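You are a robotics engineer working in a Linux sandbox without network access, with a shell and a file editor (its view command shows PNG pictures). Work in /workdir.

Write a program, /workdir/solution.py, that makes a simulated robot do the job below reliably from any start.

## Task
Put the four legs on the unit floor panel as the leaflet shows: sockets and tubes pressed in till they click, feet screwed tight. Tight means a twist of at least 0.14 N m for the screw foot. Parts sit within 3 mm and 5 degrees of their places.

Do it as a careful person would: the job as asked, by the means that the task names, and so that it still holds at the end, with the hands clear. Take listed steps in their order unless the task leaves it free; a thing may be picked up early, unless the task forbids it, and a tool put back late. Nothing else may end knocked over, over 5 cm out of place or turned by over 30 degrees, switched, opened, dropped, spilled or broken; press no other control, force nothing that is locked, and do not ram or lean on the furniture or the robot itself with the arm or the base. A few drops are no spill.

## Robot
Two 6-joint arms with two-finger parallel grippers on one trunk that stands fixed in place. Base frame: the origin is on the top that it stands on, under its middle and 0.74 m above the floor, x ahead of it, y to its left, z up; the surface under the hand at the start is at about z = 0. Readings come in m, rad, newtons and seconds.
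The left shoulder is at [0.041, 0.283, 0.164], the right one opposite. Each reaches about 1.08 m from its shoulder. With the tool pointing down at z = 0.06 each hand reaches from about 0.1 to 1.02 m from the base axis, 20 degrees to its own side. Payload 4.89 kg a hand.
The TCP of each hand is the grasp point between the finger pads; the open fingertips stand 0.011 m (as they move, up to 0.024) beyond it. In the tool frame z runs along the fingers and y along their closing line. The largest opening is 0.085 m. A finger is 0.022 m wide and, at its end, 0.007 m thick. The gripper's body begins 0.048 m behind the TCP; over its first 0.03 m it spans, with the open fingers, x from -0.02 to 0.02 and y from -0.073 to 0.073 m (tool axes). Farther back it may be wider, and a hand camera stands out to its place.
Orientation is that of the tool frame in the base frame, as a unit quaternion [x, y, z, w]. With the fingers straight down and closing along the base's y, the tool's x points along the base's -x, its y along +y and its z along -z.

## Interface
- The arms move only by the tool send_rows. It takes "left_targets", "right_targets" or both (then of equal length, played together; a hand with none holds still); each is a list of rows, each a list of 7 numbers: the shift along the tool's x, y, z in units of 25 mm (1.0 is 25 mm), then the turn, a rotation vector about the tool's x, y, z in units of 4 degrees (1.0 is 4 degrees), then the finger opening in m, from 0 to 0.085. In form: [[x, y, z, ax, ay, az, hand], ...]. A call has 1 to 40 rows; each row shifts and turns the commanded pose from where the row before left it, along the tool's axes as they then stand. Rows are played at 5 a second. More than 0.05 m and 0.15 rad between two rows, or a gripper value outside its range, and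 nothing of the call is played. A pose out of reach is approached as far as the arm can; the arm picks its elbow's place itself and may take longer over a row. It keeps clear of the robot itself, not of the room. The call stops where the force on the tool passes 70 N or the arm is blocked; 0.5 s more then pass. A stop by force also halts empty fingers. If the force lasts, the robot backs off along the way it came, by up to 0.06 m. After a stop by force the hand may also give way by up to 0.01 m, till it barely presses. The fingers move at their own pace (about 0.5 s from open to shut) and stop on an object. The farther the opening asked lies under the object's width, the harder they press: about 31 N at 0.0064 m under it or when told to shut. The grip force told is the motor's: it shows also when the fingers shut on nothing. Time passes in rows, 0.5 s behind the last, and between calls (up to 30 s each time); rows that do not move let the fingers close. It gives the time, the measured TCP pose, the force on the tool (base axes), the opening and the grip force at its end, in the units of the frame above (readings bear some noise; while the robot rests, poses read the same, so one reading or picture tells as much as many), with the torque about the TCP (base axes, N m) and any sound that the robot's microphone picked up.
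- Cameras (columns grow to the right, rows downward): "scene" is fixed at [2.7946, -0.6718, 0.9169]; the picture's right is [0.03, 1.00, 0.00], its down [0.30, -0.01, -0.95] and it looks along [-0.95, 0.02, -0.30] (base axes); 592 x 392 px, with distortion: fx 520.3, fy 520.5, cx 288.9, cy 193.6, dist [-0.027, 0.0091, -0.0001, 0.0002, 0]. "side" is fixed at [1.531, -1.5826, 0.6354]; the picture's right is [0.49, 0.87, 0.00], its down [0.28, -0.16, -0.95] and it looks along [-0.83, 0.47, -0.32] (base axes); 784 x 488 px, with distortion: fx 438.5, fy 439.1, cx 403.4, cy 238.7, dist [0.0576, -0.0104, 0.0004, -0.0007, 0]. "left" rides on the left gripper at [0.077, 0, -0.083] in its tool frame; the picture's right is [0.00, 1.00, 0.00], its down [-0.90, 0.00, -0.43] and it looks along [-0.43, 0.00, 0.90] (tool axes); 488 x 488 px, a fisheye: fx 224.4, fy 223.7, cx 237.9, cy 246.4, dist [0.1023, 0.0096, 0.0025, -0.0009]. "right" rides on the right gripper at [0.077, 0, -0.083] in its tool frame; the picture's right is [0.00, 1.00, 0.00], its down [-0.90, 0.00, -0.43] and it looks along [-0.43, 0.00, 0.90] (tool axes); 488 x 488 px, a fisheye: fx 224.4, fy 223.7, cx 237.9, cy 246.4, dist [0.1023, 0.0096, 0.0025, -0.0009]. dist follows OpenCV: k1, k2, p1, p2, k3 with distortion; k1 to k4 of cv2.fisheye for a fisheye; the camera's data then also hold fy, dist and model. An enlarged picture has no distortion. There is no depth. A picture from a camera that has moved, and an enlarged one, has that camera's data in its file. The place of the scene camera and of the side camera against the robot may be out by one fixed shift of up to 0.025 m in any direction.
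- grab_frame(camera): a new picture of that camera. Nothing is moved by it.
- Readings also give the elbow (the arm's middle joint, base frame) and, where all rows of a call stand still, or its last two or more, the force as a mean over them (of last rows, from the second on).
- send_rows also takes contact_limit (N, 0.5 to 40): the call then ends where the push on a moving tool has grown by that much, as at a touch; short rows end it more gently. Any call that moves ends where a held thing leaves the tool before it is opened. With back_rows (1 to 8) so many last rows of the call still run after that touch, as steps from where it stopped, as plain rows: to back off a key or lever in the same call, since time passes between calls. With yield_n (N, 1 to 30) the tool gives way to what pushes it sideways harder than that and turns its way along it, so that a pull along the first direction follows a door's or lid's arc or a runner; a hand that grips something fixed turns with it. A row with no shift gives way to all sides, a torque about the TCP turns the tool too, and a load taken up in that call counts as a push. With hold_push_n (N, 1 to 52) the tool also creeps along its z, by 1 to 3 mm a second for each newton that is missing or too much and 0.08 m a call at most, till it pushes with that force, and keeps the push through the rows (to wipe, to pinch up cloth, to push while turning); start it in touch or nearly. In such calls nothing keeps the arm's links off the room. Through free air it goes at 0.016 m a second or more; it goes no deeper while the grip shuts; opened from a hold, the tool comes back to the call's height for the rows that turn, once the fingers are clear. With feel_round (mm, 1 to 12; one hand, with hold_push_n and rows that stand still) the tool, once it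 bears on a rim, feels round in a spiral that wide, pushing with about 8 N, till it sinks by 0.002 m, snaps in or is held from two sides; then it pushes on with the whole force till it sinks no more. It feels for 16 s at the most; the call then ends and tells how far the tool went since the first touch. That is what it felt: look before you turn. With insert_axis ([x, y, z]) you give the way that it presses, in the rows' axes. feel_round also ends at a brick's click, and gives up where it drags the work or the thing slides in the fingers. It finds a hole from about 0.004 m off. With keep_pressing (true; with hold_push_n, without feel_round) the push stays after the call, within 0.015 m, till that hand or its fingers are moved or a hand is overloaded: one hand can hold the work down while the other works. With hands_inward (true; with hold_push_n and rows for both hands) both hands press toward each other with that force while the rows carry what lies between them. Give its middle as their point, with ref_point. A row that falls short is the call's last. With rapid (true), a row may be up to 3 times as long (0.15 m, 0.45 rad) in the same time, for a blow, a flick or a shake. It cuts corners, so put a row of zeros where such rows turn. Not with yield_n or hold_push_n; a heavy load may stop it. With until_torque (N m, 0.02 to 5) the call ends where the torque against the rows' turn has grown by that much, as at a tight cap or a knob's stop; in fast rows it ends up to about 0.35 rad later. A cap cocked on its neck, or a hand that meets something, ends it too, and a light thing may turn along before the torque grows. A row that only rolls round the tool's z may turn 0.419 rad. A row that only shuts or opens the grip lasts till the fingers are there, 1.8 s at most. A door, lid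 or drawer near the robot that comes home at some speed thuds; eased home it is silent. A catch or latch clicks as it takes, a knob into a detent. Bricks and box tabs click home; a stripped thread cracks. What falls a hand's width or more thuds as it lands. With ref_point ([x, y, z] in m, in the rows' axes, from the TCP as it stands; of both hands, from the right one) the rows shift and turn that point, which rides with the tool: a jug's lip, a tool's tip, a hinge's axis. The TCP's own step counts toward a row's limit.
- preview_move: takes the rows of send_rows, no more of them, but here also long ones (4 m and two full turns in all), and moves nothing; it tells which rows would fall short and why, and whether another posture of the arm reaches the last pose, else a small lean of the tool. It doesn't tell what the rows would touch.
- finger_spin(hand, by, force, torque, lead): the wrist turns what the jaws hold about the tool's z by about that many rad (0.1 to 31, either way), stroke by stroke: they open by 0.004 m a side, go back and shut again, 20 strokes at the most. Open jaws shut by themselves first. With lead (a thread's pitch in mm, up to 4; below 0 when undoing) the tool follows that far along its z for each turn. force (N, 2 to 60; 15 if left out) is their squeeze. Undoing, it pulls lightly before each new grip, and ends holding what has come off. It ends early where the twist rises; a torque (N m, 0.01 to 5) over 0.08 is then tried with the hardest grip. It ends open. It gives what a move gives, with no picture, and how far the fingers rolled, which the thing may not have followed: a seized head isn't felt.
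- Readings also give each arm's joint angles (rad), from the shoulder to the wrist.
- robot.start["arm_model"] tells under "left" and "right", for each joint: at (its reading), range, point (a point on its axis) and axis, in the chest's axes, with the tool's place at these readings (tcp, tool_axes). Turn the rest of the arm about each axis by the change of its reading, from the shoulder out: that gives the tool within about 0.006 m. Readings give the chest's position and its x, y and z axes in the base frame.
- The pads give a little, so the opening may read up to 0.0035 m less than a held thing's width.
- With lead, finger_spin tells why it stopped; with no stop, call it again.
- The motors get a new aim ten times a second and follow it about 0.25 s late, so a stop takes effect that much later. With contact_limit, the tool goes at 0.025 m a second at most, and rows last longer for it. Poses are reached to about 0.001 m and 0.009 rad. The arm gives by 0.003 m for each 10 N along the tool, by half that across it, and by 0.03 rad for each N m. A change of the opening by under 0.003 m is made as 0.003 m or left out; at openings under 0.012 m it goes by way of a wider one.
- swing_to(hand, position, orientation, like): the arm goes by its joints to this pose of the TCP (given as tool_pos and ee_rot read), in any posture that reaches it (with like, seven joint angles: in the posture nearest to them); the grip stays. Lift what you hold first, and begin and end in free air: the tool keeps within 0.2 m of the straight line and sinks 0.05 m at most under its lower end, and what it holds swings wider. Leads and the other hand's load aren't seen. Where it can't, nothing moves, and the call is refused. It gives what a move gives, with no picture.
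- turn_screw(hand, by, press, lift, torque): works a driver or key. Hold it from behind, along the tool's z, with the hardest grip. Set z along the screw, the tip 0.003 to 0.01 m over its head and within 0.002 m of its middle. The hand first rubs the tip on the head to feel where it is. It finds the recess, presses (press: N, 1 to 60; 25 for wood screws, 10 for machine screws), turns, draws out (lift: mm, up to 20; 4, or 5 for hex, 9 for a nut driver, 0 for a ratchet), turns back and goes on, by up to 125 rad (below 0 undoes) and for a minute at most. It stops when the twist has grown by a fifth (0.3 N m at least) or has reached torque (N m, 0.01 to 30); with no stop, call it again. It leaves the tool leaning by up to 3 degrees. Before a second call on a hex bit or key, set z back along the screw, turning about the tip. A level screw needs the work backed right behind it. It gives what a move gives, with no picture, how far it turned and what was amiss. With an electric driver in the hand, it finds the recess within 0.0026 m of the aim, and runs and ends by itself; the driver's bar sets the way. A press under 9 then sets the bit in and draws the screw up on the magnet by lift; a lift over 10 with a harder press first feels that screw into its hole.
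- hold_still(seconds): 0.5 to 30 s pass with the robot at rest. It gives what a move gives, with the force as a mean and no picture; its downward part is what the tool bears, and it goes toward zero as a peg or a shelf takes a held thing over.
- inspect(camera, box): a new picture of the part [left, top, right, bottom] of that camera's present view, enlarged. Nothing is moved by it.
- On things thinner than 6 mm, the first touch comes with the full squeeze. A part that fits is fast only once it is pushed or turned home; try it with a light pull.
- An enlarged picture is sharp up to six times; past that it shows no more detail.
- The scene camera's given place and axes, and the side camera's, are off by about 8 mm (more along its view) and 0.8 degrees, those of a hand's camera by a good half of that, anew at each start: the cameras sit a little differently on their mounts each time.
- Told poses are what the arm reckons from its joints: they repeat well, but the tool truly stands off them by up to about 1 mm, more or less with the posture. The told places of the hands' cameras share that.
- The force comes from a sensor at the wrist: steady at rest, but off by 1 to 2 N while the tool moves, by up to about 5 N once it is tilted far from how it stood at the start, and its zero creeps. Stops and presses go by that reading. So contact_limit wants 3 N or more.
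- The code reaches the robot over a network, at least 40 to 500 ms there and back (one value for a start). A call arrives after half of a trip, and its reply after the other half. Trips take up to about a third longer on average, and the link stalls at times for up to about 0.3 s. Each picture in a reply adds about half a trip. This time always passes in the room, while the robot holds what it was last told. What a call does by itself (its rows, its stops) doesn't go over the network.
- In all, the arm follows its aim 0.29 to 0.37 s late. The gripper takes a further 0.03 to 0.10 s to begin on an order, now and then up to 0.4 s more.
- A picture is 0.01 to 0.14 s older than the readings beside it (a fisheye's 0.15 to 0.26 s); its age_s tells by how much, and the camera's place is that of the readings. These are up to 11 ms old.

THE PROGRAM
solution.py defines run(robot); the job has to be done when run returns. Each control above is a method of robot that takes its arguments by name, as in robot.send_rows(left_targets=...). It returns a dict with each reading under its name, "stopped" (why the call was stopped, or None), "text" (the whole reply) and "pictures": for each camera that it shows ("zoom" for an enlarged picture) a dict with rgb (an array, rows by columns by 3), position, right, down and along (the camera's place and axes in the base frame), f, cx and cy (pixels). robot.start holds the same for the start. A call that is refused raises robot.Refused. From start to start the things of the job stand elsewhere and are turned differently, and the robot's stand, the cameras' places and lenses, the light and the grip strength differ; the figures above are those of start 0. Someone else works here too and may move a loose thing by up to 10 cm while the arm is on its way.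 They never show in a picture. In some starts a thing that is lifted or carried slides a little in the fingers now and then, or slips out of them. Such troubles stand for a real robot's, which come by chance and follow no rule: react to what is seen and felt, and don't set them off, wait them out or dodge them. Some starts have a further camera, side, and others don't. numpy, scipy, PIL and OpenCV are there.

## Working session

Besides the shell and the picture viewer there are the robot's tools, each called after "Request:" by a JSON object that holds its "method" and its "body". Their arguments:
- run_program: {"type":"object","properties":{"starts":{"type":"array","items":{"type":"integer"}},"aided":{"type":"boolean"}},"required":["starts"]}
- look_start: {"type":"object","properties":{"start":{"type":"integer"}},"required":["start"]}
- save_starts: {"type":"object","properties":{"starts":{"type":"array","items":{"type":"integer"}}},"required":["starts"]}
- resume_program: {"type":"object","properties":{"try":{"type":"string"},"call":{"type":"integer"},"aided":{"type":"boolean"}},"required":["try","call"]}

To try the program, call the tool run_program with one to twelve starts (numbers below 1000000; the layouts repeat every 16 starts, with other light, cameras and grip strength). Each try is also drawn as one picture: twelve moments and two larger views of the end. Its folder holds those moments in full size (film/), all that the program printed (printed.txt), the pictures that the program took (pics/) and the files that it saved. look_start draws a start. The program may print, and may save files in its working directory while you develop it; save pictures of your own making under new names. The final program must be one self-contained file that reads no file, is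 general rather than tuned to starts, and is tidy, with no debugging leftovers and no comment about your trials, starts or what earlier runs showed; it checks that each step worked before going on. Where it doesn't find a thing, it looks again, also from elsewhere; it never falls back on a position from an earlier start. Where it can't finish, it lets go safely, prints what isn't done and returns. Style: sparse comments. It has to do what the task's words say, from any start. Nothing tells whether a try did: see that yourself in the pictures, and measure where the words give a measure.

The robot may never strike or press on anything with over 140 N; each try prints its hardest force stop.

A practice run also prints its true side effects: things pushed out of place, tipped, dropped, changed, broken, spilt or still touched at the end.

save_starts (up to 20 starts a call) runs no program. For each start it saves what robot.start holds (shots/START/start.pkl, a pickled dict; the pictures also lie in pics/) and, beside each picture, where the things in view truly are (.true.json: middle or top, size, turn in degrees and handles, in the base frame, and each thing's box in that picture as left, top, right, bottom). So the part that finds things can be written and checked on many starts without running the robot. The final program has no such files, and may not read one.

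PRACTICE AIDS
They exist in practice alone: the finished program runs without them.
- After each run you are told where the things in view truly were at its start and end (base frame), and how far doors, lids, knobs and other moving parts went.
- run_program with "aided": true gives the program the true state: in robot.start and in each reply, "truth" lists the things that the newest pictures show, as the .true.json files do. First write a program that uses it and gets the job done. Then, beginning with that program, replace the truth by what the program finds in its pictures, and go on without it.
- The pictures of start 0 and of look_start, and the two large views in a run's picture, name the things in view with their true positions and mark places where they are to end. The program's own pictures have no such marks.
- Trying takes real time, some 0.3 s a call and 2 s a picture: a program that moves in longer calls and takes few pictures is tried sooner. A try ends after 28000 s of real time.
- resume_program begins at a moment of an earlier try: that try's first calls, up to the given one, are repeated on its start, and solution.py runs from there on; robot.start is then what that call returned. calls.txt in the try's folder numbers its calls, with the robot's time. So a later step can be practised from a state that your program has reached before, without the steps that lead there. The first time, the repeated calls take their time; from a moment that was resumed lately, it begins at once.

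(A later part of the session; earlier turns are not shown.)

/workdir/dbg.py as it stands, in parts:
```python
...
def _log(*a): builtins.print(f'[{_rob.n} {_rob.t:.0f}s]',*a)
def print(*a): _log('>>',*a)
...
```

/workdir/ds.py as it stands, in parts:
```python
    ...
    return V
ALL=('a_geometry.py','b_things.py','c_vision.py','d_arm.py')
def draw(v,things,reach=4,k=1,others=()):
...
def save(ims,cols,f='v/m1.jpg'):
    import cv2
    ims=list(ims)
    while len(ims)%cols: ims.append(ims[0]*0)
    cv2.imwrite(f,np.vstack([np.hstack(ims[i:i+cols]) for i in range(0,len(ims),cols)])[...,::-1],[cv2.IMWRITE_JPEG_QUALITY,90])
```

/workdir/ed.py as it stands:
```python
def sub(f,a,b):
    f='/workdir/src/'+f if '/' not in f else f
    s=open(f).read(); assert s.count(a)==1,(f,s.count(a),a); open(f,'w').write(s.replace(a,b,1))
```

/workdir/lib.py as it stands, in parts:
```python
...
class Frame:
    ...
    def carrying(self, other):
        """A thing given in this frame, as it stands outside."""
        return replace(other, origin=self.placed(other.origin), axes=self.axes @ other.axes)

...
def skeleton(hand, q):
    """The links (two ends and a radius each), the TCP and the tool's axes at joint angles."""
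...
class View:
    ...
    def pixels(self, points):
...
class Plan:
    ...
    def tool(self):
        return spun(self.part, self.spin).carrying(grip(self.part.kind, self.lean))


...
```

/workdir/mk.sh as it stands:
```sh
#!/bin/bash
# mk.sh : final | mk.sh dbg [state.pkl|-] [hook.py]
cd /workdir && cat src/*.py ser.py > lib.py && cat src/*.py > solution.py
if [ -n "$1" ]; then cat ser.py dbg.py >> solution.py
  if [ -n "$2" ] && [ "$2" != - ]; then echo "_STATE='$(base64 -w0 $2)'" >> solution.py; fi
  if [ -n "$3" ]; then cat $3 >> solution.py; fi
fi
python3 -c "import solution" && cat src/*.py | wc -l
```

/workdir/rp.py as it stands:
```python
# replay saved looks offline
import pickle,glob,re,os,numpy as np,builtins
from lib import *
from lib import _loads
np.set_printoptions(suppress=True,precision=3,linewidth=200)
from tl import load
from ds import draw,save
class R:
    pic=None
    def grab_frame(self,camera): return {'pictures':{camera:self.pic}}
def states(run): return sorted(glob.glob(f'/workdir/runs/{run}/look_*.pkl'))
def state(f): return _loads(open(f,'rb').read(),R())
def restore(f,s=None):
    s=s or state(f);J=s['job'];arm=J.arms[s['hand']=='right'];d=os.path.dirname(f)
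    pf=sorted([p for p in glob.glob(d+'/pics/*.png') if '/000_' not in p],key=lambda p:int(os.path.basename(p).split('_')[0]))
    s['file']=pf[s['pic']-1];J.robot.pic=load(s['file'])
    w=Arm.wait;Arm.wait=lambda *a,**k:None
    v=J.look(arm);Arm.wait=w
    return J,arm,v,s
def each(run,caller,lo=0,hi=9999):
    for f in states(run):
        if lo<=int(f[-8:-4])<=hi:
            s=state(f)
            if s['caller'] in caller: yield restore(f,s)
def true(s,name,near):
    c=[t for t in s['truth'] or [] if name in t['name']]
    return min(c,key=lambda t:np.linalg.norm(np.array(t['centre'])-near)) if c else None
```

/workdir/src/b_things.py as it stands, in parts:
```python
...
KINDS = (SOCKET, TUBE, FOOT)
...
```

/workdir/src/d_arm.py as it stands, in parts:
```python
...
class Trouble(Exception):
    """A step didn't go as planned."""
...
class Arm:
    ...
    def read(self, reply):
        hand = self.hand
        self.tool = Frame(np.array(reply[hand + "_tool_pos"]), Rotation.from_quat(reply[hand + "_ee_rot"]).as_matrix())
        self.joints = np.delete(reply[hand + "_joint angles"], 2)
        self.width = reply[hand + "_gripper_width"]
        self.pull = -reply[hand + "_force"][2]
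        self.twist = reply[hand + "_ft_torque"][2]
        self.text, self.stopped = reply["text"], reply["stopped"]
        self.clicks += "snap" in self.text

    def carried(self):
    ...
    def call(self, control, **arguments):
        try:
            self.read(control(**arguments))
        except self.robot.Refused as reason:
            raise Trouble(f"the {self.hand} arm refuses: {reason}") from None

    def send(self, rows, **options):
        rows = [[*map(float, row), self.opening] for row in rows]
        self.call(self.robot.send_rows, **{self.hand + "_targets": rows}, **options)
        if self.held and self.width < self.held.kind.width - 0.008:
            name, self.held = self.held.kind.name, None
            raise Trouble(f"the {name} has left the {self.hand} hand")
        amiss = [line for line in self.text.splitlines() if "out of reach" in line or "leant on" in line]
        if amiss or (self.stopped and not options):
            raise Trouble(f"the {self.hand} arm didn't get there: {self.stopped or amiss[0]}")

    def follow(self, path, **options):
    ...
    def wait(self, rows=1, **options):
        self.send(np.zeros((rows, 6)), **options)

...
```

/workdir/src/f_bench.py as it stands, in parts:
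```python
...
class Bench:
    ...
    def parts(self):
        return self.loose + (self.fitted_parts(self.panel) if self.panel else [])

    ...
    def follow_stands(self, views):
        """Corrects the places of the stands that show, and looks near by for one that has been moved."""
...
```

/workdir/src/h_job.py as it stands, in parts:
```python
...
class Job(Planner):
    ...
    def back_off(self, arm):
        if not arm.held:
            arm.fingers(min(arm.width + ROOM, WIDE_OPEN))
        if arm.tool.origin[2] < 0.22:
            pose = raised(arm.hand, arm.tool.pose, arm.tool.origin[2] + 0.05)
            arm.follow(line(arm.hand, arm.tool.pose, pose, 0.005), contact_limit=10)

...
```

```bash
cd /workdir; python3 - <<'E'
from ed import sub
sub('d_arm.py','''        self.call(self.robot.send_rows, **{self.hand + "_targets": rows}, **options)
''','''        leant = self.leaning
        self.call(self.robot.send_rows, **{self.hand + "_targets": rows}, **options)
''')
sub('d_arm.py','''        amiss = [line for line in self.text.splitlines() if "out of reach" in line or "leant on" in line]
        if amiss or (self.stopped and not options):
            raise Trouble(f"the {self.hand} arm didn't get there: {self.stopped or amiss[0]}")
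''','''        if self.leaning and not leant:
            raise Trouble(f"the {self.hand} arm has met something")
        if self.short or (self.stopped and not options):
            raise Trouble(f"the {self.hand} arm didn't get there: {self.stopped or 'out of reach'}")
''')
sub('d_arm.py','''        self.text, self.stopped = reply["text"], reply["stopped"]
        self.clicks += "snap" in self.text
''','''        self.stopped = reply["stopped"]
        self.leaning, self.short = "leant on" in reply["text"], "out of reach" in reply["text"]
        self.clicks += "snap" in reply["text"]
''')
sub('h_job.py','''        if arm.tool.origin[2] < 0.22:
''','''        if arm.tool.origin[2] < 0.22 or arm.leaning:
''')
E
cat > h2.py <<'E'
# test hook: drop parts on purpose
_P_DROP=0.5;_drop={'at':None};_rng=None
_pk=Job.pick
def _pick(s,p):
    global _rng
    if _rng is None: _rng=np.random.default_rng(int(abs(s.arms[0].mount[0])*1e7))
    _drop['at']=None
    if not p.part.fallen and _rng.random()<_P_DROP: _drop['at']=_rng.uniform(0.01,0.45)
    _pk(s,p)
Job.pick=_pick
_fo=Arm.follow
def _follow(s,path,**o):
    if s.held and _drop['at'] is not None and not o and not np.isnan(path).any():
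        d=np.r_[0,np.cumsum(np.linalg.norm(np.diff(skeleton(s.hand,path)[1],axis=0),axis=1))]
        if d[-1]>_drop['at']:
            k=int(np.searchsorted(d,_drop['at']));_drop['at']=None
            _fo(s,path[:k+1])
            part=s.tool.carrying(s.held);_log('>> DROP',part.kind.name,part.middle)
            z=[0]*6;s.call(s.robot.send_rows,**{s.hand+'_targets':[z+[min(s.width+0.012,.085)]]*4+[z+[0]]*4})
            s.wait();return
        _drop['at']-=d[-1]
    _fo(s,path,**o)
Arm.follow=_follow
Job.screw=lambda s,h:s.tight.add(h)
E
./mk.sh dbg - h2.py; cat > tv13.py <<'E'
from rp import *
import sys
for run in sys.argv[1:]:
    n=0;bad=[];low=0;nan=0;D=[]
    for J,a,v,s in each(run,['pick','hover']):
        old=list(J.stands);J.follow_stands([v]);n+=1
        for o,w in zip(old,J.stands):
            d=np.linalg.norm(o.origin-w.origin);D.append(d)
            if d>0.006: bad.append((s['n'],round(d,3),np.round(o.origin[:2],2).tolist()))
    builtins.print(run,n,np.mean(np.array(D)>0).round(2),bad)
E
time python3 tv13.py 023_start25 023_start35 021_start14 022_start21
```

```text
1409
023_start25 28 0.32 []
023_start35 28 0.71 []
021_start14 28 0.39 []
022_start21 28 0.38 [(229, np.float64(0.007), [-0.22, -0.21]), (297, np.float64(0.008), [-0.22, -0.21])]
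real	0m5.754s
user	0m5.425s
sys	0m0.409s
```

Request:
{"method": "run_program", "body": {"starts": [59,26,33,31], "aided": true}}

```text
start 59: the program ran to its end; ended at 1736 s after 629 calls; force stops 0; side effects: none; picture: runs/024_start59/film.png
truly, at the start (base frame, m): unit floor panel middle [0.759, -0.232, 0.009], turned 81.0 degrees; leg socket middle [0.707, -0.627, 0.032], turned 91.0 degrees; leg tube middle [0.897, -0.624, 0.059], turned 91.0 degrees; screw foot middle [0.707, 0.026, 0.037], turned 87.0 degrees; leg socket middle [0.705, -0.527, 0.032], turned 91.0 degrees; leg tube middle [0.897, 0.015, 0.059], turned 87.0 degrees; screw foot middle [0.713, 0.126, 0.037], turned 87.0 degrees; leg socket middle [0.799, -0.626, 0.032], turned 91.0 degrees; leg tube middle [0.895, -0.524, 0.059], turned 91.0 degrees; screw foot middle [0.799, 0.021, 0.037], turned 87.0 degrees; leg socket middle [0.797, -0.526, 0.032], turned 91.0 degrees; leg tube middle [0.903, 0.115, 0.059], turned 87.0 degrees; screw foot middle [0.805, 0.121, 0.037], turned 87.0 degrees; unit floor leaflet middle [0.402, -0.28, 0.133], turned 100.0 degrees; brown spares box left lid wing middle [0.461, 0.409, 0.002], turned to 0.0 degrees (shut 90.0, open 0.0); unit floor parts board middle [0.81, 0.07, 0.023], turned 87.0 degrees
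truly, at the end (base frame, m): unit floor panel middle [0.759, -0.232, 0.009], turned 81.0 degrees; leg socket middle [0.768, -0.493, 0.044], turned 92.0 degrees; leg tube middle [0.897, -0.624, 0.059], turned 91.0 degrees; screw foot middle [0.707, 0.026, 0.037], turned 87.0 degrees; leg socket middle [0.65, -0.305, 0.027], turned 107.0 degrees; leg tube middle [0.897, 0.015, 0.059], turned 87.0 degrees; screw foot middle [0.713, 0.126, 0.037], turned 87.0 degrees; leg socket middle [0.856, -0.561, 0.03], turned 94.0 degrees; leg tube middle [0.895, -0.524, 0.059], turned 91.0 degrees; screw foot middle [0.799, 0.021, 0.037], turned 87.0 degrees; leg socket middle [0.826, -0.401, 0.021], turned 103.0 degrees; leg tube middle [0.903, 0.115, 0.059], turned 87.0 degrees; screw foot middle [0.805, 0.121, 0.037], turned 87.0 degrees; brown spares box front wall middle [0.34, 0.703, 0.002], turned to 0.0 degrees (shut 90.0, open 0.0)
truly, parts that move: brown spares box left lid wing turns from 90 (shut) to 0 (open) degrees: 0 at the start, 0 to 0 on the way, 0 at the end; brown spares box front wall turns from 90 (shut) to 0 (open) degrees: 0 at the start, 0 to 0 on the way, 0 at the end; brown spares box left inner wall turns from 90 (shut) to 0 (open) degrees: 0 at the start, 0 to 0 on the way, 0 at the end; brown spares box left back ear turns from 90 (shut) to 0 (open) degrees: 0 at the start, 0 to 0 on the way, 0 at the end; brown spares box left wall top turns from 90 (shut) to 0 (open) degrees: 0 at the start, 0 to 0 on the way, 0 at the end; brown spares box tuck flap turns from 90 (shut) to 0 (open) degrees: -0 at the start, -0 to -0 on the way, -0 at the end; brown spares box lid turns from 90 (shut) to 0 (open) degrees: -0 at the start, -0 to -0 on the way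, -0 at the end; brown spares box right lid wing turns from 90 (shut) to 0 (open) degrees: 0 at the start, 0 to 0 on the way, 0 at the end
, 0.0182])]
[515 1389s] follow_stands [(array([0.1524, 0.1604]), -180.0), (array([ 0.4032, -0.2803]), 100.0)]
[515 1389s] find_parts missing [1, 0, 0] [('socket', array([0.2905, 0.2447, 0.0553]), array([ 0.79,  0.47, -0.39]), 'err [-359.5  549.7   28.3]')]
[528 1420s] follow_stands [(array([0.1524, 0.1604]), -180.0), (array([ 0.403 , -0.2805]), 100.0)]
[528 1420s] find_parts missing [1, 0, 0] [('socket', array([0.2905, 0.2447, 0.0553]), array([ 0.79,  0.47, -0.39]), 'err [-359.5  549.7   28.3]')]
[541 1457s] follow_stands [(array([0.1541, 0.1614]), 179.9), (array([ 0.4028, -0.2807]), 99.9)]
[541 1457s] find_parts missing [1, 0, 0] [('socket', array([0.2905, 0.2447, 0.0553]), array([ 0.79,  0.47, -0.39]), 'err [-359.5  549.7   28.3]')]
[553 1495s] follow_stands [(array([0.1541, 0.1614]), 179.9), (array([ 0.4035, -0.2817]), 100.0)]
[553 1495s] find_parts missing [1, 0, 0] [('socket', array([0.2905, 0.2447, 0.0553]), array([ 0.79,  0.47, -0.39]), 'err [-359.5  549.7   28.3]')]
[566 1541s] follow_stands [(array([0.1512, 0.1574]), -179.5), (array([ 0.4031, -0.2807]), 100.0)]
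[566 1541s] find_parts missing [1, 0, 0] [('socket', array([0.2905, 0.2447, 0.0553]), array([ 0.79,  0.47, -0.39]), 'err [-359.5  549.7   28.3]')]
[578 1590s] follow_stands [(array([0.1512, 0.1574]), -179.5), (array([ 0.4031, -0.2802]), 100.1)]
[578 1590s] find_parts missing [1, 0, 0] [('socket', array([0.2905, 0.2447, 0.0553]), array([ 0.79,  0.47, -0.39]), 'err [-359.5  549.7   28.3]')]
[578 1590s] slide 0 [-0.0286  0.1377  0.    ]
[581 1627s] follow_stands [(array([0.1511, 0.1609]), -179.6), (array([ 0.4028, -0.2816]), 100.1)]
[585 1642s]    r cont=15 p=[0.1749 0.0914 0.253 ] F=[5.  1.3 7. ] Tz=-0.31 w=0.0029  
[599 1665s] follow_stands [(array([-0.0214,  0.137 ]), 179.9), (array([ 0.4032, -0.2802]), 100.0)]
[599 1665s] pick socket [0.2905 0.2447 0.0553] left spin 30 lean 45 hole 0 cost 5.69
[603 1677s] >> the socket isn't where it was
[605 1681s]    l cont=10 p=[0.3905 0.3034 0.1419] F=[-2.6  0.5 -1.2] Tz=0.29 w=0.0852  
[605 1681s] slide 0 [0.1512 0.1574 0.    ]
[610 1694s] follow_stands [(array([-0.0277,  0.1433]), 179.9), (array([ 0.4032, -0.2802]), 100.0)]
[614 1708s]    r cont=15 p=[0.3519 0.1107 0.2532] F=[-0.1 -1.4  0.9] Tz=-0.16 w=0.0032  
[628 1731s] follow_stands [(array([0.1531, 0.1527]), -178.9), (array([ 0.4029, -0.2804]), 100.0)]
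[629 1736s] >> ['legs without their socket: 3', 'legs without their tube: 4', 'legs without their foot: 4', 'feet not tight: 4']
[629 1736s] end

start 26: the program ran to its end; ended at 1704 s after 662 calls; force stops 0; side effects: uf tube1 on the floor; uf tube3 on the floor; picture: runs/024_start26/film.png
truly, at the start (base frame, m): unit floor panel middle [0.56, 0.16, 0.009], turned 135.0 degrees; leg socket middle [0.734, -0.158, 0.032], turned 135.0 degrees; leg tube middle [0.869, -0.025, 0.059], turned 135.0 degrees; screw foot middle [0.293, 0.272, 0.037], turned 135.0 degrees; leg socket middle [0.663, -0.087, 0.032], turned 135.0 degrees; leg tube middle [0.428, 0.407, 0.059], turned 135.0 degrees; screw foot middle [0.223, 0.343, 0.037], turned 135.0 degrees; leg socket middle [0.799, -0.094, 0.032], turned 135.0 degrees; leg tube middle [0.799, 0.046, 0.059], turned 135.0 degrees; screw foot middle [0.359, 0.337, 0.037], turned 135.0 degrees; leg socket middle [0.729, -0.022, 0.032], turned 135.0 degrees; leg tube middle [0.357, 0.477, 0.059], turned 135.0 degrees; screw foot middle [0.288, 0.408, 0.037], turned 135.0 degrees; unit floor parts board middle [0.329, 0.378, 0.023], turned 135.0 degrees; unit floor leaflet middle [0.328, -0.1, 0.133], turned 150.0 degrees
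truly, at the end (base frame, m): unit floor panel middle [0.558, 0.158, 0.009], turned 135.0 degrees; leg socket middle [0.553, 0.026, 0.027], turned 149.0 degrees; leg tube middle [0.688, 0.161, 0.074], turned 150.0 degrees; screw foot middle [0.293, 0.265, 0.037], turned 132.0 degrees; leg socket middle [0.56, 0.288, 0.027], turned 165.0 degrees; leg tube middle [1.048, 0.965, -0.725], turned -122.0 degrees; screw foot middle [0.225, 0.338, 0.037], turned 132.0 degrees; leg socket middle [0.426, 0.154, 0.027], turned 165.0 degrees; leg tube middle [0.553, 0.026, 0.074], turned 110.0 degrees; screw foot middle [0.361, 0.326, 0.037], turned 132.0 degrees; leg socket middle [0.688, 0.161, 0.027], turned 148.0 degrees; leg tube middle [0.727, 0.575, -0.725], turned 148.0 degrees; screw foot middle [0.293, 0.4, 0.037], turned 132.0 degrees
6 1248s] find_parts missing [0, 2, 0] []
[538 1284s] follow_stands [(array([ 0.3278, -0.1017]), 150.2), (array([-0.2214,  0.0039]), -134.7)]
[538 1284s] find_parts missing [0, 2, 0] []
[551 1327s] follow_stands [(array([ 0.325 , -0.1034]), 150.6), (array([-0.2214,  0.0039]), -134.7)]
[551 1327s] find_parts missing [0, 2, 0] []
[564 1375s] follow_stands [(array([ 0.3277, -0.0997]), 150.3), (array([-0.2208,  0.0058]), -134.6)]
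[564 1375s] find_parts missing [0, 2, 0] []
[564 1375s] >> no tube is within reach
[565 1404s] survey [array([ 1.1119, -0.2821,  0.0557])]
[578 1430s] follow_stands [(array([ 0.327 , -0.1011]), 150.3), (array([-0.2245,  0.0053]), -134.3)]
[578 1430s] find_parts missing [0, 1, 0] [('tube', array([0.6155, 0.853 , 0.0356]), array([ 0.03,  0.93, -0.35]), 'err [-72.5 692.  -38.4]')]
[591 1461s] follow_stands [(array([ 0.326 , -0.1006]), 150.4), (array([-0.2245,  0.0053]), -134.3)]
[591 1461s] find_parts missing [0, 1, 0] [('tube', array([0.6155, 0.853 , 0.0356]), array([ 0.03,  0.93, -0.35]), 'err [-72.5 692.  -38.4]')]
[603 1496s] follow_stands [(array([ 0.328 , -0.1018]), 150.3), (array([-0.2225,  0.0033]), -134.8)]
[603 1496s] find_parts missing [0, 2, 0] []
[616 1537s] follow_stands [(array([ 0.3243, -0.1038]), 150.5), (array([-0.2225,  0.0033]), -134.8)]
[616 1537s] find_parts missing [0, 2, 0] []
[629 1585s] follow_stands [(array([ 0.3276, -0.0997]), 150.3), (array([-0.2207,  0.0047]), -134.4)]
[629 1585s] find_parts missing [0, 2, 0] []
[629 1585s] >> no tube is within reach
[630 1614s] survey [array([ 1.1119, -0.2821,  0.0557])]
[643 1640s] follow_stands [(array([ 0.327 , -0.1009]), 150.3), (array([-0.2242,  0.0056]), -134.5)]
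[643 1640s] find_parts missing [0, 1, 0] [('tube', array([ 0.9532, -0.0134,  0.0649]), array([-0.52, -0.32,  0.79]), 'err [ 265.2 -174.4   -9.1]')]
[656 1671s] follow_stands [(array([ 0.3261, -0.1008]), 150.4), (array([-0.2242,  0.0056]), -134.5)]
[656 1671s] find_parts missing [0, 0, 0] [('tube', array([0.6118, 0.8557, 0.0342]), array([ 0.01,  0.93, -0.37]), 'err [-76.2 694.7 -39.8]'), ('tube', array([0.2559, 0.4237, 0.0339]), array([-0.5 ,  0.83, -0.25]), 'err [-297.1  397.7  -40.1]')]
[656 1671s] pick tube [0.2559 0.4237 0.0339] left spin 150 lean 90 hole 0 cost 1.14
[659 1694s] >> the tube isn't where it was
[661 1699s]    l cont=10 p=[0.2834 0.4843 0.1774] F=[-0.3  2.2 -0.2] Tz=0.09 w=0.0776  
[662 1704s] >> ['legs without their tube: 2', 'legs without their foot: 4', 'feet not tight: 4']
[662 1704s] end

start 33: the program ran to its end; ended at 1837 s after 613 calls; force stops 0; side effects: none; picture: runs/024_start33/film.png
truly, at the start (base frame, m): unit floor panel middle [0.496, -0.081, 0.009], turned 130.0 degrees; leg socket middle [0.716, -0.357, 0.032], turned 133.0 degrees; leg tube middle [0.856, -0.229, 0.059], turned 133.0 degrees; screw foot middle [0.293, 0.06, 0.037], turned 135.0 degrees; leg socket middle [0.649, -0.284, 0.032], turned 133.0 degrees; leg tube middle [0.428, 0.194, 0.059], turned 135.0 degrees; screw foot middle [0.223, 0.131, 0.037], turned 135.0 degrees; leg socket middle [0.784, -0.295, 0.032], turned 133.0 degrees; leg tube middle [0.789, -0.155, 0.059], turned 133.0 degrees; screw foot middle [0.359, 0.125, 0.037], turned 135.0 degrees; leg socket middle [0.716, -0.221, 0.032], turned 133.0 degrees; leg tube middle [0.357, 0.265, 0.059], turned 135.0 degrees; screw foot middle [0.288, 0.196, 0.037],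 turned 135.0 degrees; unit floor parts board middle [0.329, 0.166, 0.023], turned 135.0 degrees; unit floor parts board middle [0.756, -0.253, 0.013], turned 133.0 degrees; unit floor leaflet middle [0.315, -0.345, 0.133], turned 122.0 degrees
truly, at the end (base frame, m): unit floor panel middle [0.495, -0.081, 0.009], turned 130.0 degrees; leg socket middle [0.48, -0.211, 0.027], turned 147.0 degrees; leg tube middle [0.856, -0.229, 0.059], turned 133.0 degrees; screw foot middle [0.293, 0.06, 0.037], turned 135.0 degrees; leg socket middle [0.51, 0.049, 0.027], turned 175.0 degrees; leg tube middle [0.428, 0.194, 0.059], turned 135.0 degrees; screw foot middle [0.223, 0.131, 0.037], turned 135.0 degrees; leg socket middle [0.748, -0.247, 0.044], turned 135.0 degrees; leg tube middle [0.789, -0.155, 0.059], turned 133.0 degrees; screw foot middle [0.359, 0.125, 0.037], turned 135.0 degrees; leg socket middle [0.364, -0.073, 0.027], turned 140.0 degrees; leg tube middle [0.357, 0.265, 0.059], turned 135.0 degrees; screw foot middle [0.288, 0.196, 0.037], turned 135.0 degrees
[ 0.3154, -0.3445]), 122.1), (array([-0.2172, -0.2064]), -134.6)]
[432 1136s] find_parts missing [1, 0, 0] []
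[444 1184s] follow_stands [(array([ 0.3142, -0.3431]), 122.2), (array([-0.2172, -0.2064]), -134.6)]
[444 1184s] find_parts missing [1, 0, 0] []
[457 1239s] follow_stands [(array([ 0.3156, -0.3436]), 121.9), (array([-0.2172, -0.2064]), -134.6)]
[457 1239s] find_parts missing [1, 0, 0] []
[457 1239s] >> no socket is within reach
[458 1271s] survey [array([0.2791, 0.7728, 0.032 ])]
[472 1300s] follow_stands [(array([ 0.3156, -0.3436]), 121.9), (array([-0.2172, -0.2064]), -134.6)]
[472 1300s] find_parts missing [1, 0, 0] []
[485 1339s] follow_stands [(array([ 0.3139, -0.345 ]), 122.0), (array([-0.2188, -0.2049]), -134.2)]
[485 1339s] find_parts missing [1, 0, 0] []
[497 1375s] follow_stands [(array([ 0.3142, -0.3442]), 121.9), (array([-0.2188, -0.2049]), -134.2)]
[497 1375s] find_parts missing [1, 0, 0] []
[510 1421s] follow_stands [(array([ 0.3154, -0.3442]), 122.1), (array([-0.2188, -0.2049]), -134.2)]
[510 1421s] find_parts missing [1, 0, 0] []
[522 1468s] follow_stands [(array([ 0.3146, -0.3432]), 122.2), (array([-0.2188, -0.2049]), -134.2)]
[522 1468s] find_parts missing [1, 0, 0] []
[535 1522s] follow_stands [(array([ 0.3158, -0.3435]), 121.9), (array([-0.2188, -0.2049]), -134.2)]
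[535 1522s] find_parts missing [1, 0, 0] []
[535 1522s] >> no socket is within reach
[536 1552s] survey [array([0.2791, 0.7728, 0.032 ])]
[548 1576s] follow_stands [(array([ 0.3158, -0.3435]), 121.9), (array([-0.2188, -0.2049]), -134.2)]
[548 1576s] find_parts missing [1, 0, 0] []
[561 1615s] follow_stands [(array([ 0.3139, -0.3451]), 121.9), (array([-0.2177, -0.2061]), -134.5)]
[561 1615s] find_parts missing [1, 0, 0] []
[573 1651s] follow_stands [(array([ 0.3142, -0.3442]), 121.9), (array([-0.2177, -0.2061]), -134.5)]
[573 1651s] find_parts missing [1, 0, 0] []
[586 1697s] follow_stands [(array([ 0.3154, -0.3445]), 122.1), (array([-0.2177, -0.2061]), -134.5)]
[586 1697s] find_parts missing [1, 0, 0] []
[598 1744s] follow_stands [(array([ 0.3149, -0.3438]), 122.4), (array([-0.2177, -0.2061]), -134.5)]
[598 1744s] find_parts missing [1, 0, 0] []
[611 1799s] follow_stands [(array([ 0.3155, -0.3435]), 121.9), (array([-0.2177, -0.2061]), -134.5)]
[611 1799s] find_parts missing [1, 0, 0] []
[611 1799s] >> no socket is within reach
[613 1837s] >> ['legs without their socket: 1', 'legs without their tube: 4', 'legs without their foot: 4', 'feet not tight: 4']
[613 1837s] end

start 31: the program ran to its end; ended at 507 s after 220 calls; force stops 0; side effects: none; picture: runs/024_start31/film.png
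truly, at the start (base frame, m): unit floor panel middle [0.532, 0.145, 0.009], turned 140.0 degrees; leg socket middle [0.731, -0.153, 0.032], turned 139.0 degrees; leg tube middle [0.857, -0.011, 0.059], turned 139.0 degrees; screw foot middle [0.289, 0.285, 0.037], turned 135.0 degrees; leg socket middle [0.656, -0.087, 0.032], turned 139.0 degrees; leg tube middle [0.423, 0.42, 0.059], turned 135.0 degrees; screw foot middle [0.218, 0.356, 0.037], turned 135.0 degrees; leg socket middle [0.792, -0.084, 0.032], turned 139.0 degrees; leg tube middle [0.782, 0.056, 0.059], turned 139.0 degrees; screw foot middle [0.354, 0.351, 0.037], turned 135.0 degrees; leg socket middle [0.717, -0.018, 0.032], turned 139.0 degrees; leg tube middle [0.352, 0.491, 0.059], turned 135.0 degrees; screw foot middle [0.283, 0.421, 0.037], turned 135.0 degrees; unit floor leaflet middle [0.351, -0.135, 0.133], turned 153.0 degrees; unit floor parts board middle [0.759, -0.045, 0.013], turned 139.0 degrees
truly, at the end (base frame, m): unit floor panel middle [0.531, 0.144, 0.009], turned 140.0 degrees; leg socket middle [0.538, 0.013, 0.027], turned 153.0 degrees; leg tube middle [0.857, -0.011, 0.059], turned 139.0 degrees; screw foot middle [0.289, 0.285, 0.037], turned 135.0 degrees; leg socket middle [0.401, 0.129, 0.027], turned 138.0 degrees; leg tube middle [0.423, 0.42, 0.059], turned 135.0 degrees; screw foot middle [0.218, 0.356, 0.037], turned 135.0 degrees; leg socket middle [0.661, 0.158, 0.028], turned 153.0 degrees; leg tube middle [0.782, 0.056, 0.059], turned 139.0 degrees; screw foot middle [0.354, 0.351, 0.037], turned 135.0 degrees; leg socket middle [0.523, 0.274, 0.027], turned 152.0 degrees; leg tube middle [0.352, 0.491, 0.059], turned 135.0 degrees; screw foot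 middle [0.283, 0.421, 0.037], turned 135.0 degrees
-0.2  0.9] Tz=0.0 w=0.041 the force on the tool changed by as  
[105 209s]    l hold=24 p=[0.5232 0.2746 0.0478] F=[-6.4  0.  23.6] Tz=0.09 w=0.041  ['heard: snap']
[107 213s] pick socket [ 0.7303 -0.1532  0.032 ] right spin 15 lean -0 hole 3 cost 0.43
[118 236s] hold err [0.3 0.3 0.6] 
[121 241s]    r cont=5 p=[0.5385 0.0131 0.0583] F=[0.1 0.2 0. ] Tz=0.01 w=0.0422 the force on the tool changed by as  
[122 243s]    r hold=8 p=[0.5385 0.0132 0.0498] F=[-0.9 -0.7  8.6] Tz=0.04 w=0.0422  
[123 246s]    r hold=24 p=[0.5386 0.0134 0.0486] F=[-3.3 -4.2 23.2] Tz=0.01 w=0.0422  ['heard: snap']
[125 248s] pick socket [ 0.7915 -0.0841  0.032 ] right spin 15 lean -0 hole 0 cost 0.16
[135 266s] >> DROP socket [0.661  0.1574 0.1193]
[136 269s]    r  p=[0.6619 0.1576 0.1399] F=[0.2 0.2 0.6] Tz=0.03 w=0.0  ['heard: thud']
[137 270s] >> the socket has left the right hand
[139 274s]    r cont=10 p=[0.6617 0.1577 0.1898] F=[0.3 0.2 0.1] Tz=0.02 w=0.022  
[139 274s] survey [array([0.6605, 0.1579, 0.018 ])]
[151 294s] follow_stands [(array([ 0.351 , -0.1342]), 153.0), (array([-0.2207,  0.0084]), -134.7)]
[151 294s] find_parts missing [0, 0, 0] []
[151 294s] >> no socket is within reach
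[152 309s] survey [array([0.6605, 0.1579, 0.018 ])]
[164 332s] follow_stands [(array([ 0.351 , -0.1341]), 153.0), (array([-0.2207,  0.0084]), -134.7)]
[164 332s] find_parts missing [0, 0, 0] []
[164 332s] >> no socket is within reach
[165 346s] survey [array([0.6605, 0.1579, 0.018 ])]
[177 369s] follow_stands [(array([ 0.3511, -0.1343]), 153.0), (array([-0.2207,  0.0084]), -134.7)]
[177 369s] find_parts missing [0, 0, 0] []
[177 369s] >> no socket is within reach
[178 383s] survey [array([0.6605, 0.1579, 0.018 ])]
[191 407s] follow_stands [(array([ 0.3512, -0.1341]), 153.0), (array([-0.2207,  0.0084]), -134.7)]
[191 407s] find_parts missing [0, 0, 0] []
[191 407s] >> no socket is within reach
[192 422s] survey [array([0.6605, 0.1579, 0.018 ])]
[204 445s] follow_stands [(array([ 0.3511, -0.1341]), 153.0), (array([-0.2207,  0.0084]), -134.7)]
[204 445s] find_parts missing [0, 0, 0] []
[204 445s] >> no socket is within reach
[205 461s] survey [array([0.6605, 0.1579, 0.018 ])]
[218 486s] follow_stands [(array([ 0.351 , -0.1343]), 153.1), (array([-0.2207,  0.0084]), -134.7)]
[218 486s] find_parts missing [0, 0, 0] []
[218 486s] >> no socket is within reach
[220 507s] >> ['legs without their socket: 1', 'legs without their tube: 4', 'legs without their foot: 4', 'feet not tight: 4']
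[220 507s] end
```

```bash
cd /workdir; cat > lg.sh <<'E'
#!/bin/bash
grep -v -E '^\[[0-9]* [0-9]*s\]    |follow_stands|calibrate|find_stands' $1/printed.txt | sed -E 's/array//g; s/ +/ /g; s/ [0-9]+s\]/]/' | awk '{k=$0; sub(/^\[[0-9]*\]/,"",k); if(k!=p) print; p=k}' | cut -c1-210 | sed -n "${2:-1},${3:-30}p"
E
chmod +x lg.sh; for s in 59 33; do echo == $s; ./lg.sh runs/024_start$s 1 28; done; echo == 26; ./lg.sh runs/024_start26 1 45
```

```text
== 59
[74] find_parts missing [0, 0, 0] []
[75] pick socket [ 0.7996 -0.6264 0.032 ] right spin 330 lean -0 hole 2 cost 0.48
[84] >> DROP socket [ 0.8102 -0.5492 0.109 ]
[86] >> the socket has left the right hand
[88] survey [([ 0.8381, -0.3356, 0.018 ])]
[100] find_parts missing [0, 0, 0] []
[100] pick socket [ 0.7056 -0.5283 0.032 ] right spin 345 lean -0 hole 1 cost 0.11
[108] >> DROP socket [ 0.6553 -0.3249 0.1061]
[110] >> the socket has left the right hand
[112] survey [([ 0.6503, -0.3057, 0.018 ])]
[124] find_parts missing [1, 0, 0] []
[137] find_parts missing [0, 0, 0] []
[137] pick socket [ 0.7978 -0.5266 0.032 ] right spin 345 lean -0 hole 2 cost 0.08
[145] >> DROP socket [ 0.8262 -0.3928 0.0994]
[147] >> the socket has left the right hand
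[149] survey [([ 0.8383, -0.3362, 0.018 ])]
[161] find_parts missing [1, 0, 0] []
[187] find_parts missing [1, 0, 0] [('socket', ([0.6706, 0.5431, 0.0178]), ([ 0.22, -0.04, 0.98]), 'err [ 16.6 868.1 -21.2]')]
[212] find_parts missing [1, 0, 0] [('socket', ([0.6706, 0.5431, 0.0178]), ([ 0.22, -0.04, 0.98]), 'err [ 16.6 868.1 -21.2]'), ('socket', ([ 0.6542, -0.3254, 0.0387]), ([-0. , 0.01, 1. ]), 'err [ 0.2 -0.4 -0.3]
[224] pick socket [ 0.6542 -0.3254 0.0387] right spin 0 lean -0 hole 1 cost 0.13
[234] hold err [ 0.7 0.5 -0.5] 
[240] pick socket [0.6706 0.5431 0.0178] left spin 15 lean -0 hole 0 cost 1.31
[244] >> the socket isn't where it was
[246] survey [([0.6706, 0.5431, 0.0178])]
[258] find_parts missing [0, 0, 0] []
[271] find_parts missing [0, 0, 0] [('socket', ([ 0.6118, -0.8936, 0.0829]), ([ 0.06, -0.99, 0.13]), 'err [ -95.2 -266.6 50.9]')]
[271] pick socket [ 0.6118 -0.8936 0.0829] right spin 90 lean -60 hole 2 cost 4.06
[274] >> the socket isn't where it was
== 33
[74] find_parts missing [0, 0, 0] []
[75] pick socket [ 0.6484 -0.2833 0.032 ] right spin 0 lean -0 hole 2 cost 0.61
[83] >> DROP socket [ 0.4747 -0.1542 0.0969]
[85] >> the socket has left the right hand
[87] survey [([ 0.3646, -0.0717, 0.018 ])]
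[99] find_parts missing [0, 0, 0] []
[99] pick socket [ 0.4764 -0.1558 0.032 ] right spin 15 lean -0 hole 2 cost 0.04
[109] hold err [ 1.3 0.5 -1.5] corrected by [-0. -0. -5.2] [-0. -0. -0.]
[110] >> DROP socket [ 0.3644 -0.0735 0.0919]
[112] >> the socket has left the right hand
[114] survey [([ 0.3644, -0.0729, 0.018 ])]
[126] find_parts missing [0, 0, 0] []
[126] pick socket [ 0.3645 -0.0734 0.032 ] right spin 30 lean -0 hole 1 cost 0.07
[136] hold err [-1.2 -0.7 3.1] 
[142] pick socket [ 0.7165 -0.221 0.032 ] right spin 345 lean 15 hole 2 cost 1.13
[150] >> DROP socket [ 0.5397 -0.1469 0.0937]
[152] >> the socket has left the right hand
[154] survey [([ 0.3634, -0.073 , 0.018 ])]
[166] find_parts missing [0, 0, 0] []
[166] pick socket [ 0.5431 -0.1486 0.032 ] right spin 15 lean -0 hole 2 cost 0.08
[174] >> DROP socket [ 0.5055 -0.1313 0.0812]
[176] >> the socket has left the right hand
[178] survey [([ 0.3645, -0.0729, 0.018 ])]
[190] find_parts missing [0, 0, 0] []
[190] pick socket [ 0.5071 -0.1328 0.032 ] right spin 15 lean -0 hole 2 cost 0.05
[197] >> DROP socket [ 0.5058 -0.1308 0.0745]
[199] >> the socket has left the right hand
[201] survey [([ 0.5071, -0.1328, 0.032 ])]
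== 26
[74] find_parts missing [0, 0, 0] []
[75] pick socket [ 0.7288 -0.0233 0.032 ] left spin 345 lean -0 hole 0 cost 0.08
[85] hold err [-0.9 -0.2 -0.4] 
[91] pick socket [ 0.6635 -0.0882 0.032 ] left spin 330 lean -0 hole 1 cost 0.31
[101] hold err [-0.4 0.5 0.1] 
[107] pick socket [ 0.7335 -0.1593 0.032 ] right spin 15 lean -0 hole 3 cost 0.44
[118] hold err [ 1.3 -0.1 -0.4] 
[124] pick socket [ 0.7987 -0.0945 0.032 ] right spin 15 lean -0 hole 2 cost 0.40
[134] hold err [ 1.3 0.4 -0.5] 
[140] pick tube [0.4271 0.4053 0.059 ] left spin 15 lean -0 hole 1 cost 0.37
[149] >> DROP tube [0.4259 0.4066 0.0991]
[154] hold err [ 5.9 -2.8 39.6] 
[175] hold err [ 2.3 0.4 -9.3] 
[196] hold err [ -7.5 -0. -11.5] corrected by [13.5 0. 2.9] [-0.086 0. 0.004]
[214] lay [0.4263 0.4053 0.059 ] [0. 0. 1.]
[218] >> the tube doesn't go in
[220] survey [([0.4263, 0.4053, 0.059 ])]
[232] find_parts missing [0, 1, 0] []
[245] find_parts missing [0, 0, 0] [('tube', ([0.198 , 0.8652, 0.022 ]), ([-0.4 , 0.91, 0.01]), 'err [-167. 398.2 -37. ]')]
[245] pick tube [0.198 0.8652 0.022 ] left spin 120 lean 45 hole 1 cost 3.98
[248] >> the tube isn't where it was
[250] survey [([0.198 , 0.8652, 0.022 ])]
[262] find_parts missing [0, 0, 0] []
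[262] pick tube [0.7995 0.0452 0.059 ] left spin 345 lean -0 hole 0 cost 0.05
[270] >> DROP tube [0.7613 0.0822 0.1352]
[272] >> the tube has left the left hand
[274] survey [([0.6884, 0.1538, 0.018 ])]
[286] find_parts missing [0, 1, 0] []
[299] find_parts missing [0, 0, 0] [('tube', ([0.3241, 0.3348, 0.0211]), ([-0.48, 0.64, -0.6 ]), 'err [ -40.9 -132.2 -37.9]')]
[299] pick tube [0.7611 0.0809 0.059 ] left spin 345 lean -0 hole 3 cost 0.10
[309] hold err [-0.2 0.6 0.4] 
[315] pick tube [0.364 0.4657 0.059 ] left spin 30 lean -0 hole 1 cost 0.14
[324] >> DROP tube [0.4334 0.402 0.1366]
[326] >> the tube has left the left hand
[328] survey [([0.5598, 0.2889, 0.018 ])]
[340] find_parts missing [0, 2, 0] []
[404] pick tube [ 0.8697 -0.026 0.059 ] left spin 330 lean 15 hole 0 cost 0.88
[414] hold err [ 0.7 -0.1 -0.2] 
[420] >> no tube is within reach
[422] survey [([0.6869, 0.1605, 0.018 ])]
[434] find_parts missing [0, 0, 0] [('tube', ([0.1945, 0.178 , 0.0248]), ([ 0.99, -0.07, 0.15]), 'err [-358.5 152. -49.2]'), ('tube', ([0.7087, 0.8595, 0.0294]), ([-0.14, 0.94, -0.3 ]), 'err [ 20.7 698.5 -44.6]
[434] pick tube [0.1945 0.178 0.0248] left spin 0 lean 45 hole 2 cost 2.49
[437] >> the tube isn't where it was
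[439] survey [([0.1945, 0.178 , 0.0248])]
[451] find_parts missing [0, 1, 0] [('tube', ([0.7087, 0.8595, 0.0294]), ([-0.14, 0.94, -0.3 ]), 'err [ 20.7 698.5 -44.6]')]
```

```bash
cd /workdir; cat > tv14.py <<'E'
from rp import *
import sys,cv2
def crop(v,p,r=60,k=2,things=(),others=()):
    im=draw(v,things,3,k,others);c=(v.pixels(np.array(p))*k).round().astype(int)
    im=np.pad(im,((r*k,r*k),(r*k,r*k),(0,0)));c=np.clip(c,0,488*k-1)
    return im[c[1]:c[1]+2*r*k,c[0]:c[0]+2*r*k]
def odd(J,s):
    out=[]
    for t in s['truth']:
        k=[k for k in KINDS if k.name in t['name']]
        if k:
            c=np.array(t['centre'])
            if not any(np.linalg.norm(p.middle-c)<0.0045 and not p.fallen for p in J.parts() if p.kind is k[0]): out.append(t)
    return out
if __name__=='__main__':
    ims=[]
    for run,lo,hi in [('024_start59',150,161),('024_start59',89,100),('024_start33',202,214),('024_start33',260,275),('024_start26',329,340)]:
        L=list(each(run,['look_round'],lo,hi))[:4]
        J,a,v,s=L[-1]
        T={tuple(t['centre']):t for _,_,_,ss in L for t in odd(J,ss)}
        for t in T.values():
            builtins.print(run,lo,t['name'],t['centre'],t['tilt'],t['yaw'],t['foot_top_z'])
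            if len(ims)<30 and t['centre'][2]>-0.1: ims+=[crop(v,t['centre']) for _,_,v,_ in L[:3]]
    save(ims,6)
E
python3 tv14.py
```

```text
024_start59 150 leg socket [0.654, -0.325, 0.039] 0 106.0 [0.018, 0.06]
024_start59 150 leg socket [0.856, -0.561, 0.03] 27 94.0 [-0.005, 0.065]
024_start59 150 leg socket [0.826, -0.401, 0.021] 27 103.0 [-0.014, 0.056]
024_start59 89 leg socket [0.812, -0.562, 0.048] 38 94.0 [0.01, 0.086]
024_start33 202 leg socket [0.504, -0.131, 0.039] 0 125.0 [0.018, 0.06]
024_start33 260 leg socket [0.748, -0.247, 0.044] 0 135.0 [0.023, 0.065]
024_start26 329 screw foot [0.293, 0.265, 0.037] 0 132.0 [0.013, 0.061]
024_start26 329 leg tube [1.048, 0.965, -0.725] 90 -122.0 [-0.745, -0.705]
024_start26 329 screw foot [0.225, 0.338, 0.037] 0 132.0 [0.013, 0.061]
024_start26 329 leg tube [0.727, 0.575, -0.725] 90 148.0 [-0.746, -0.703]
024_start26 329 screw foot [0.293, 0.4, 0.037] 0 132.0 [0.013, 0.061]
```

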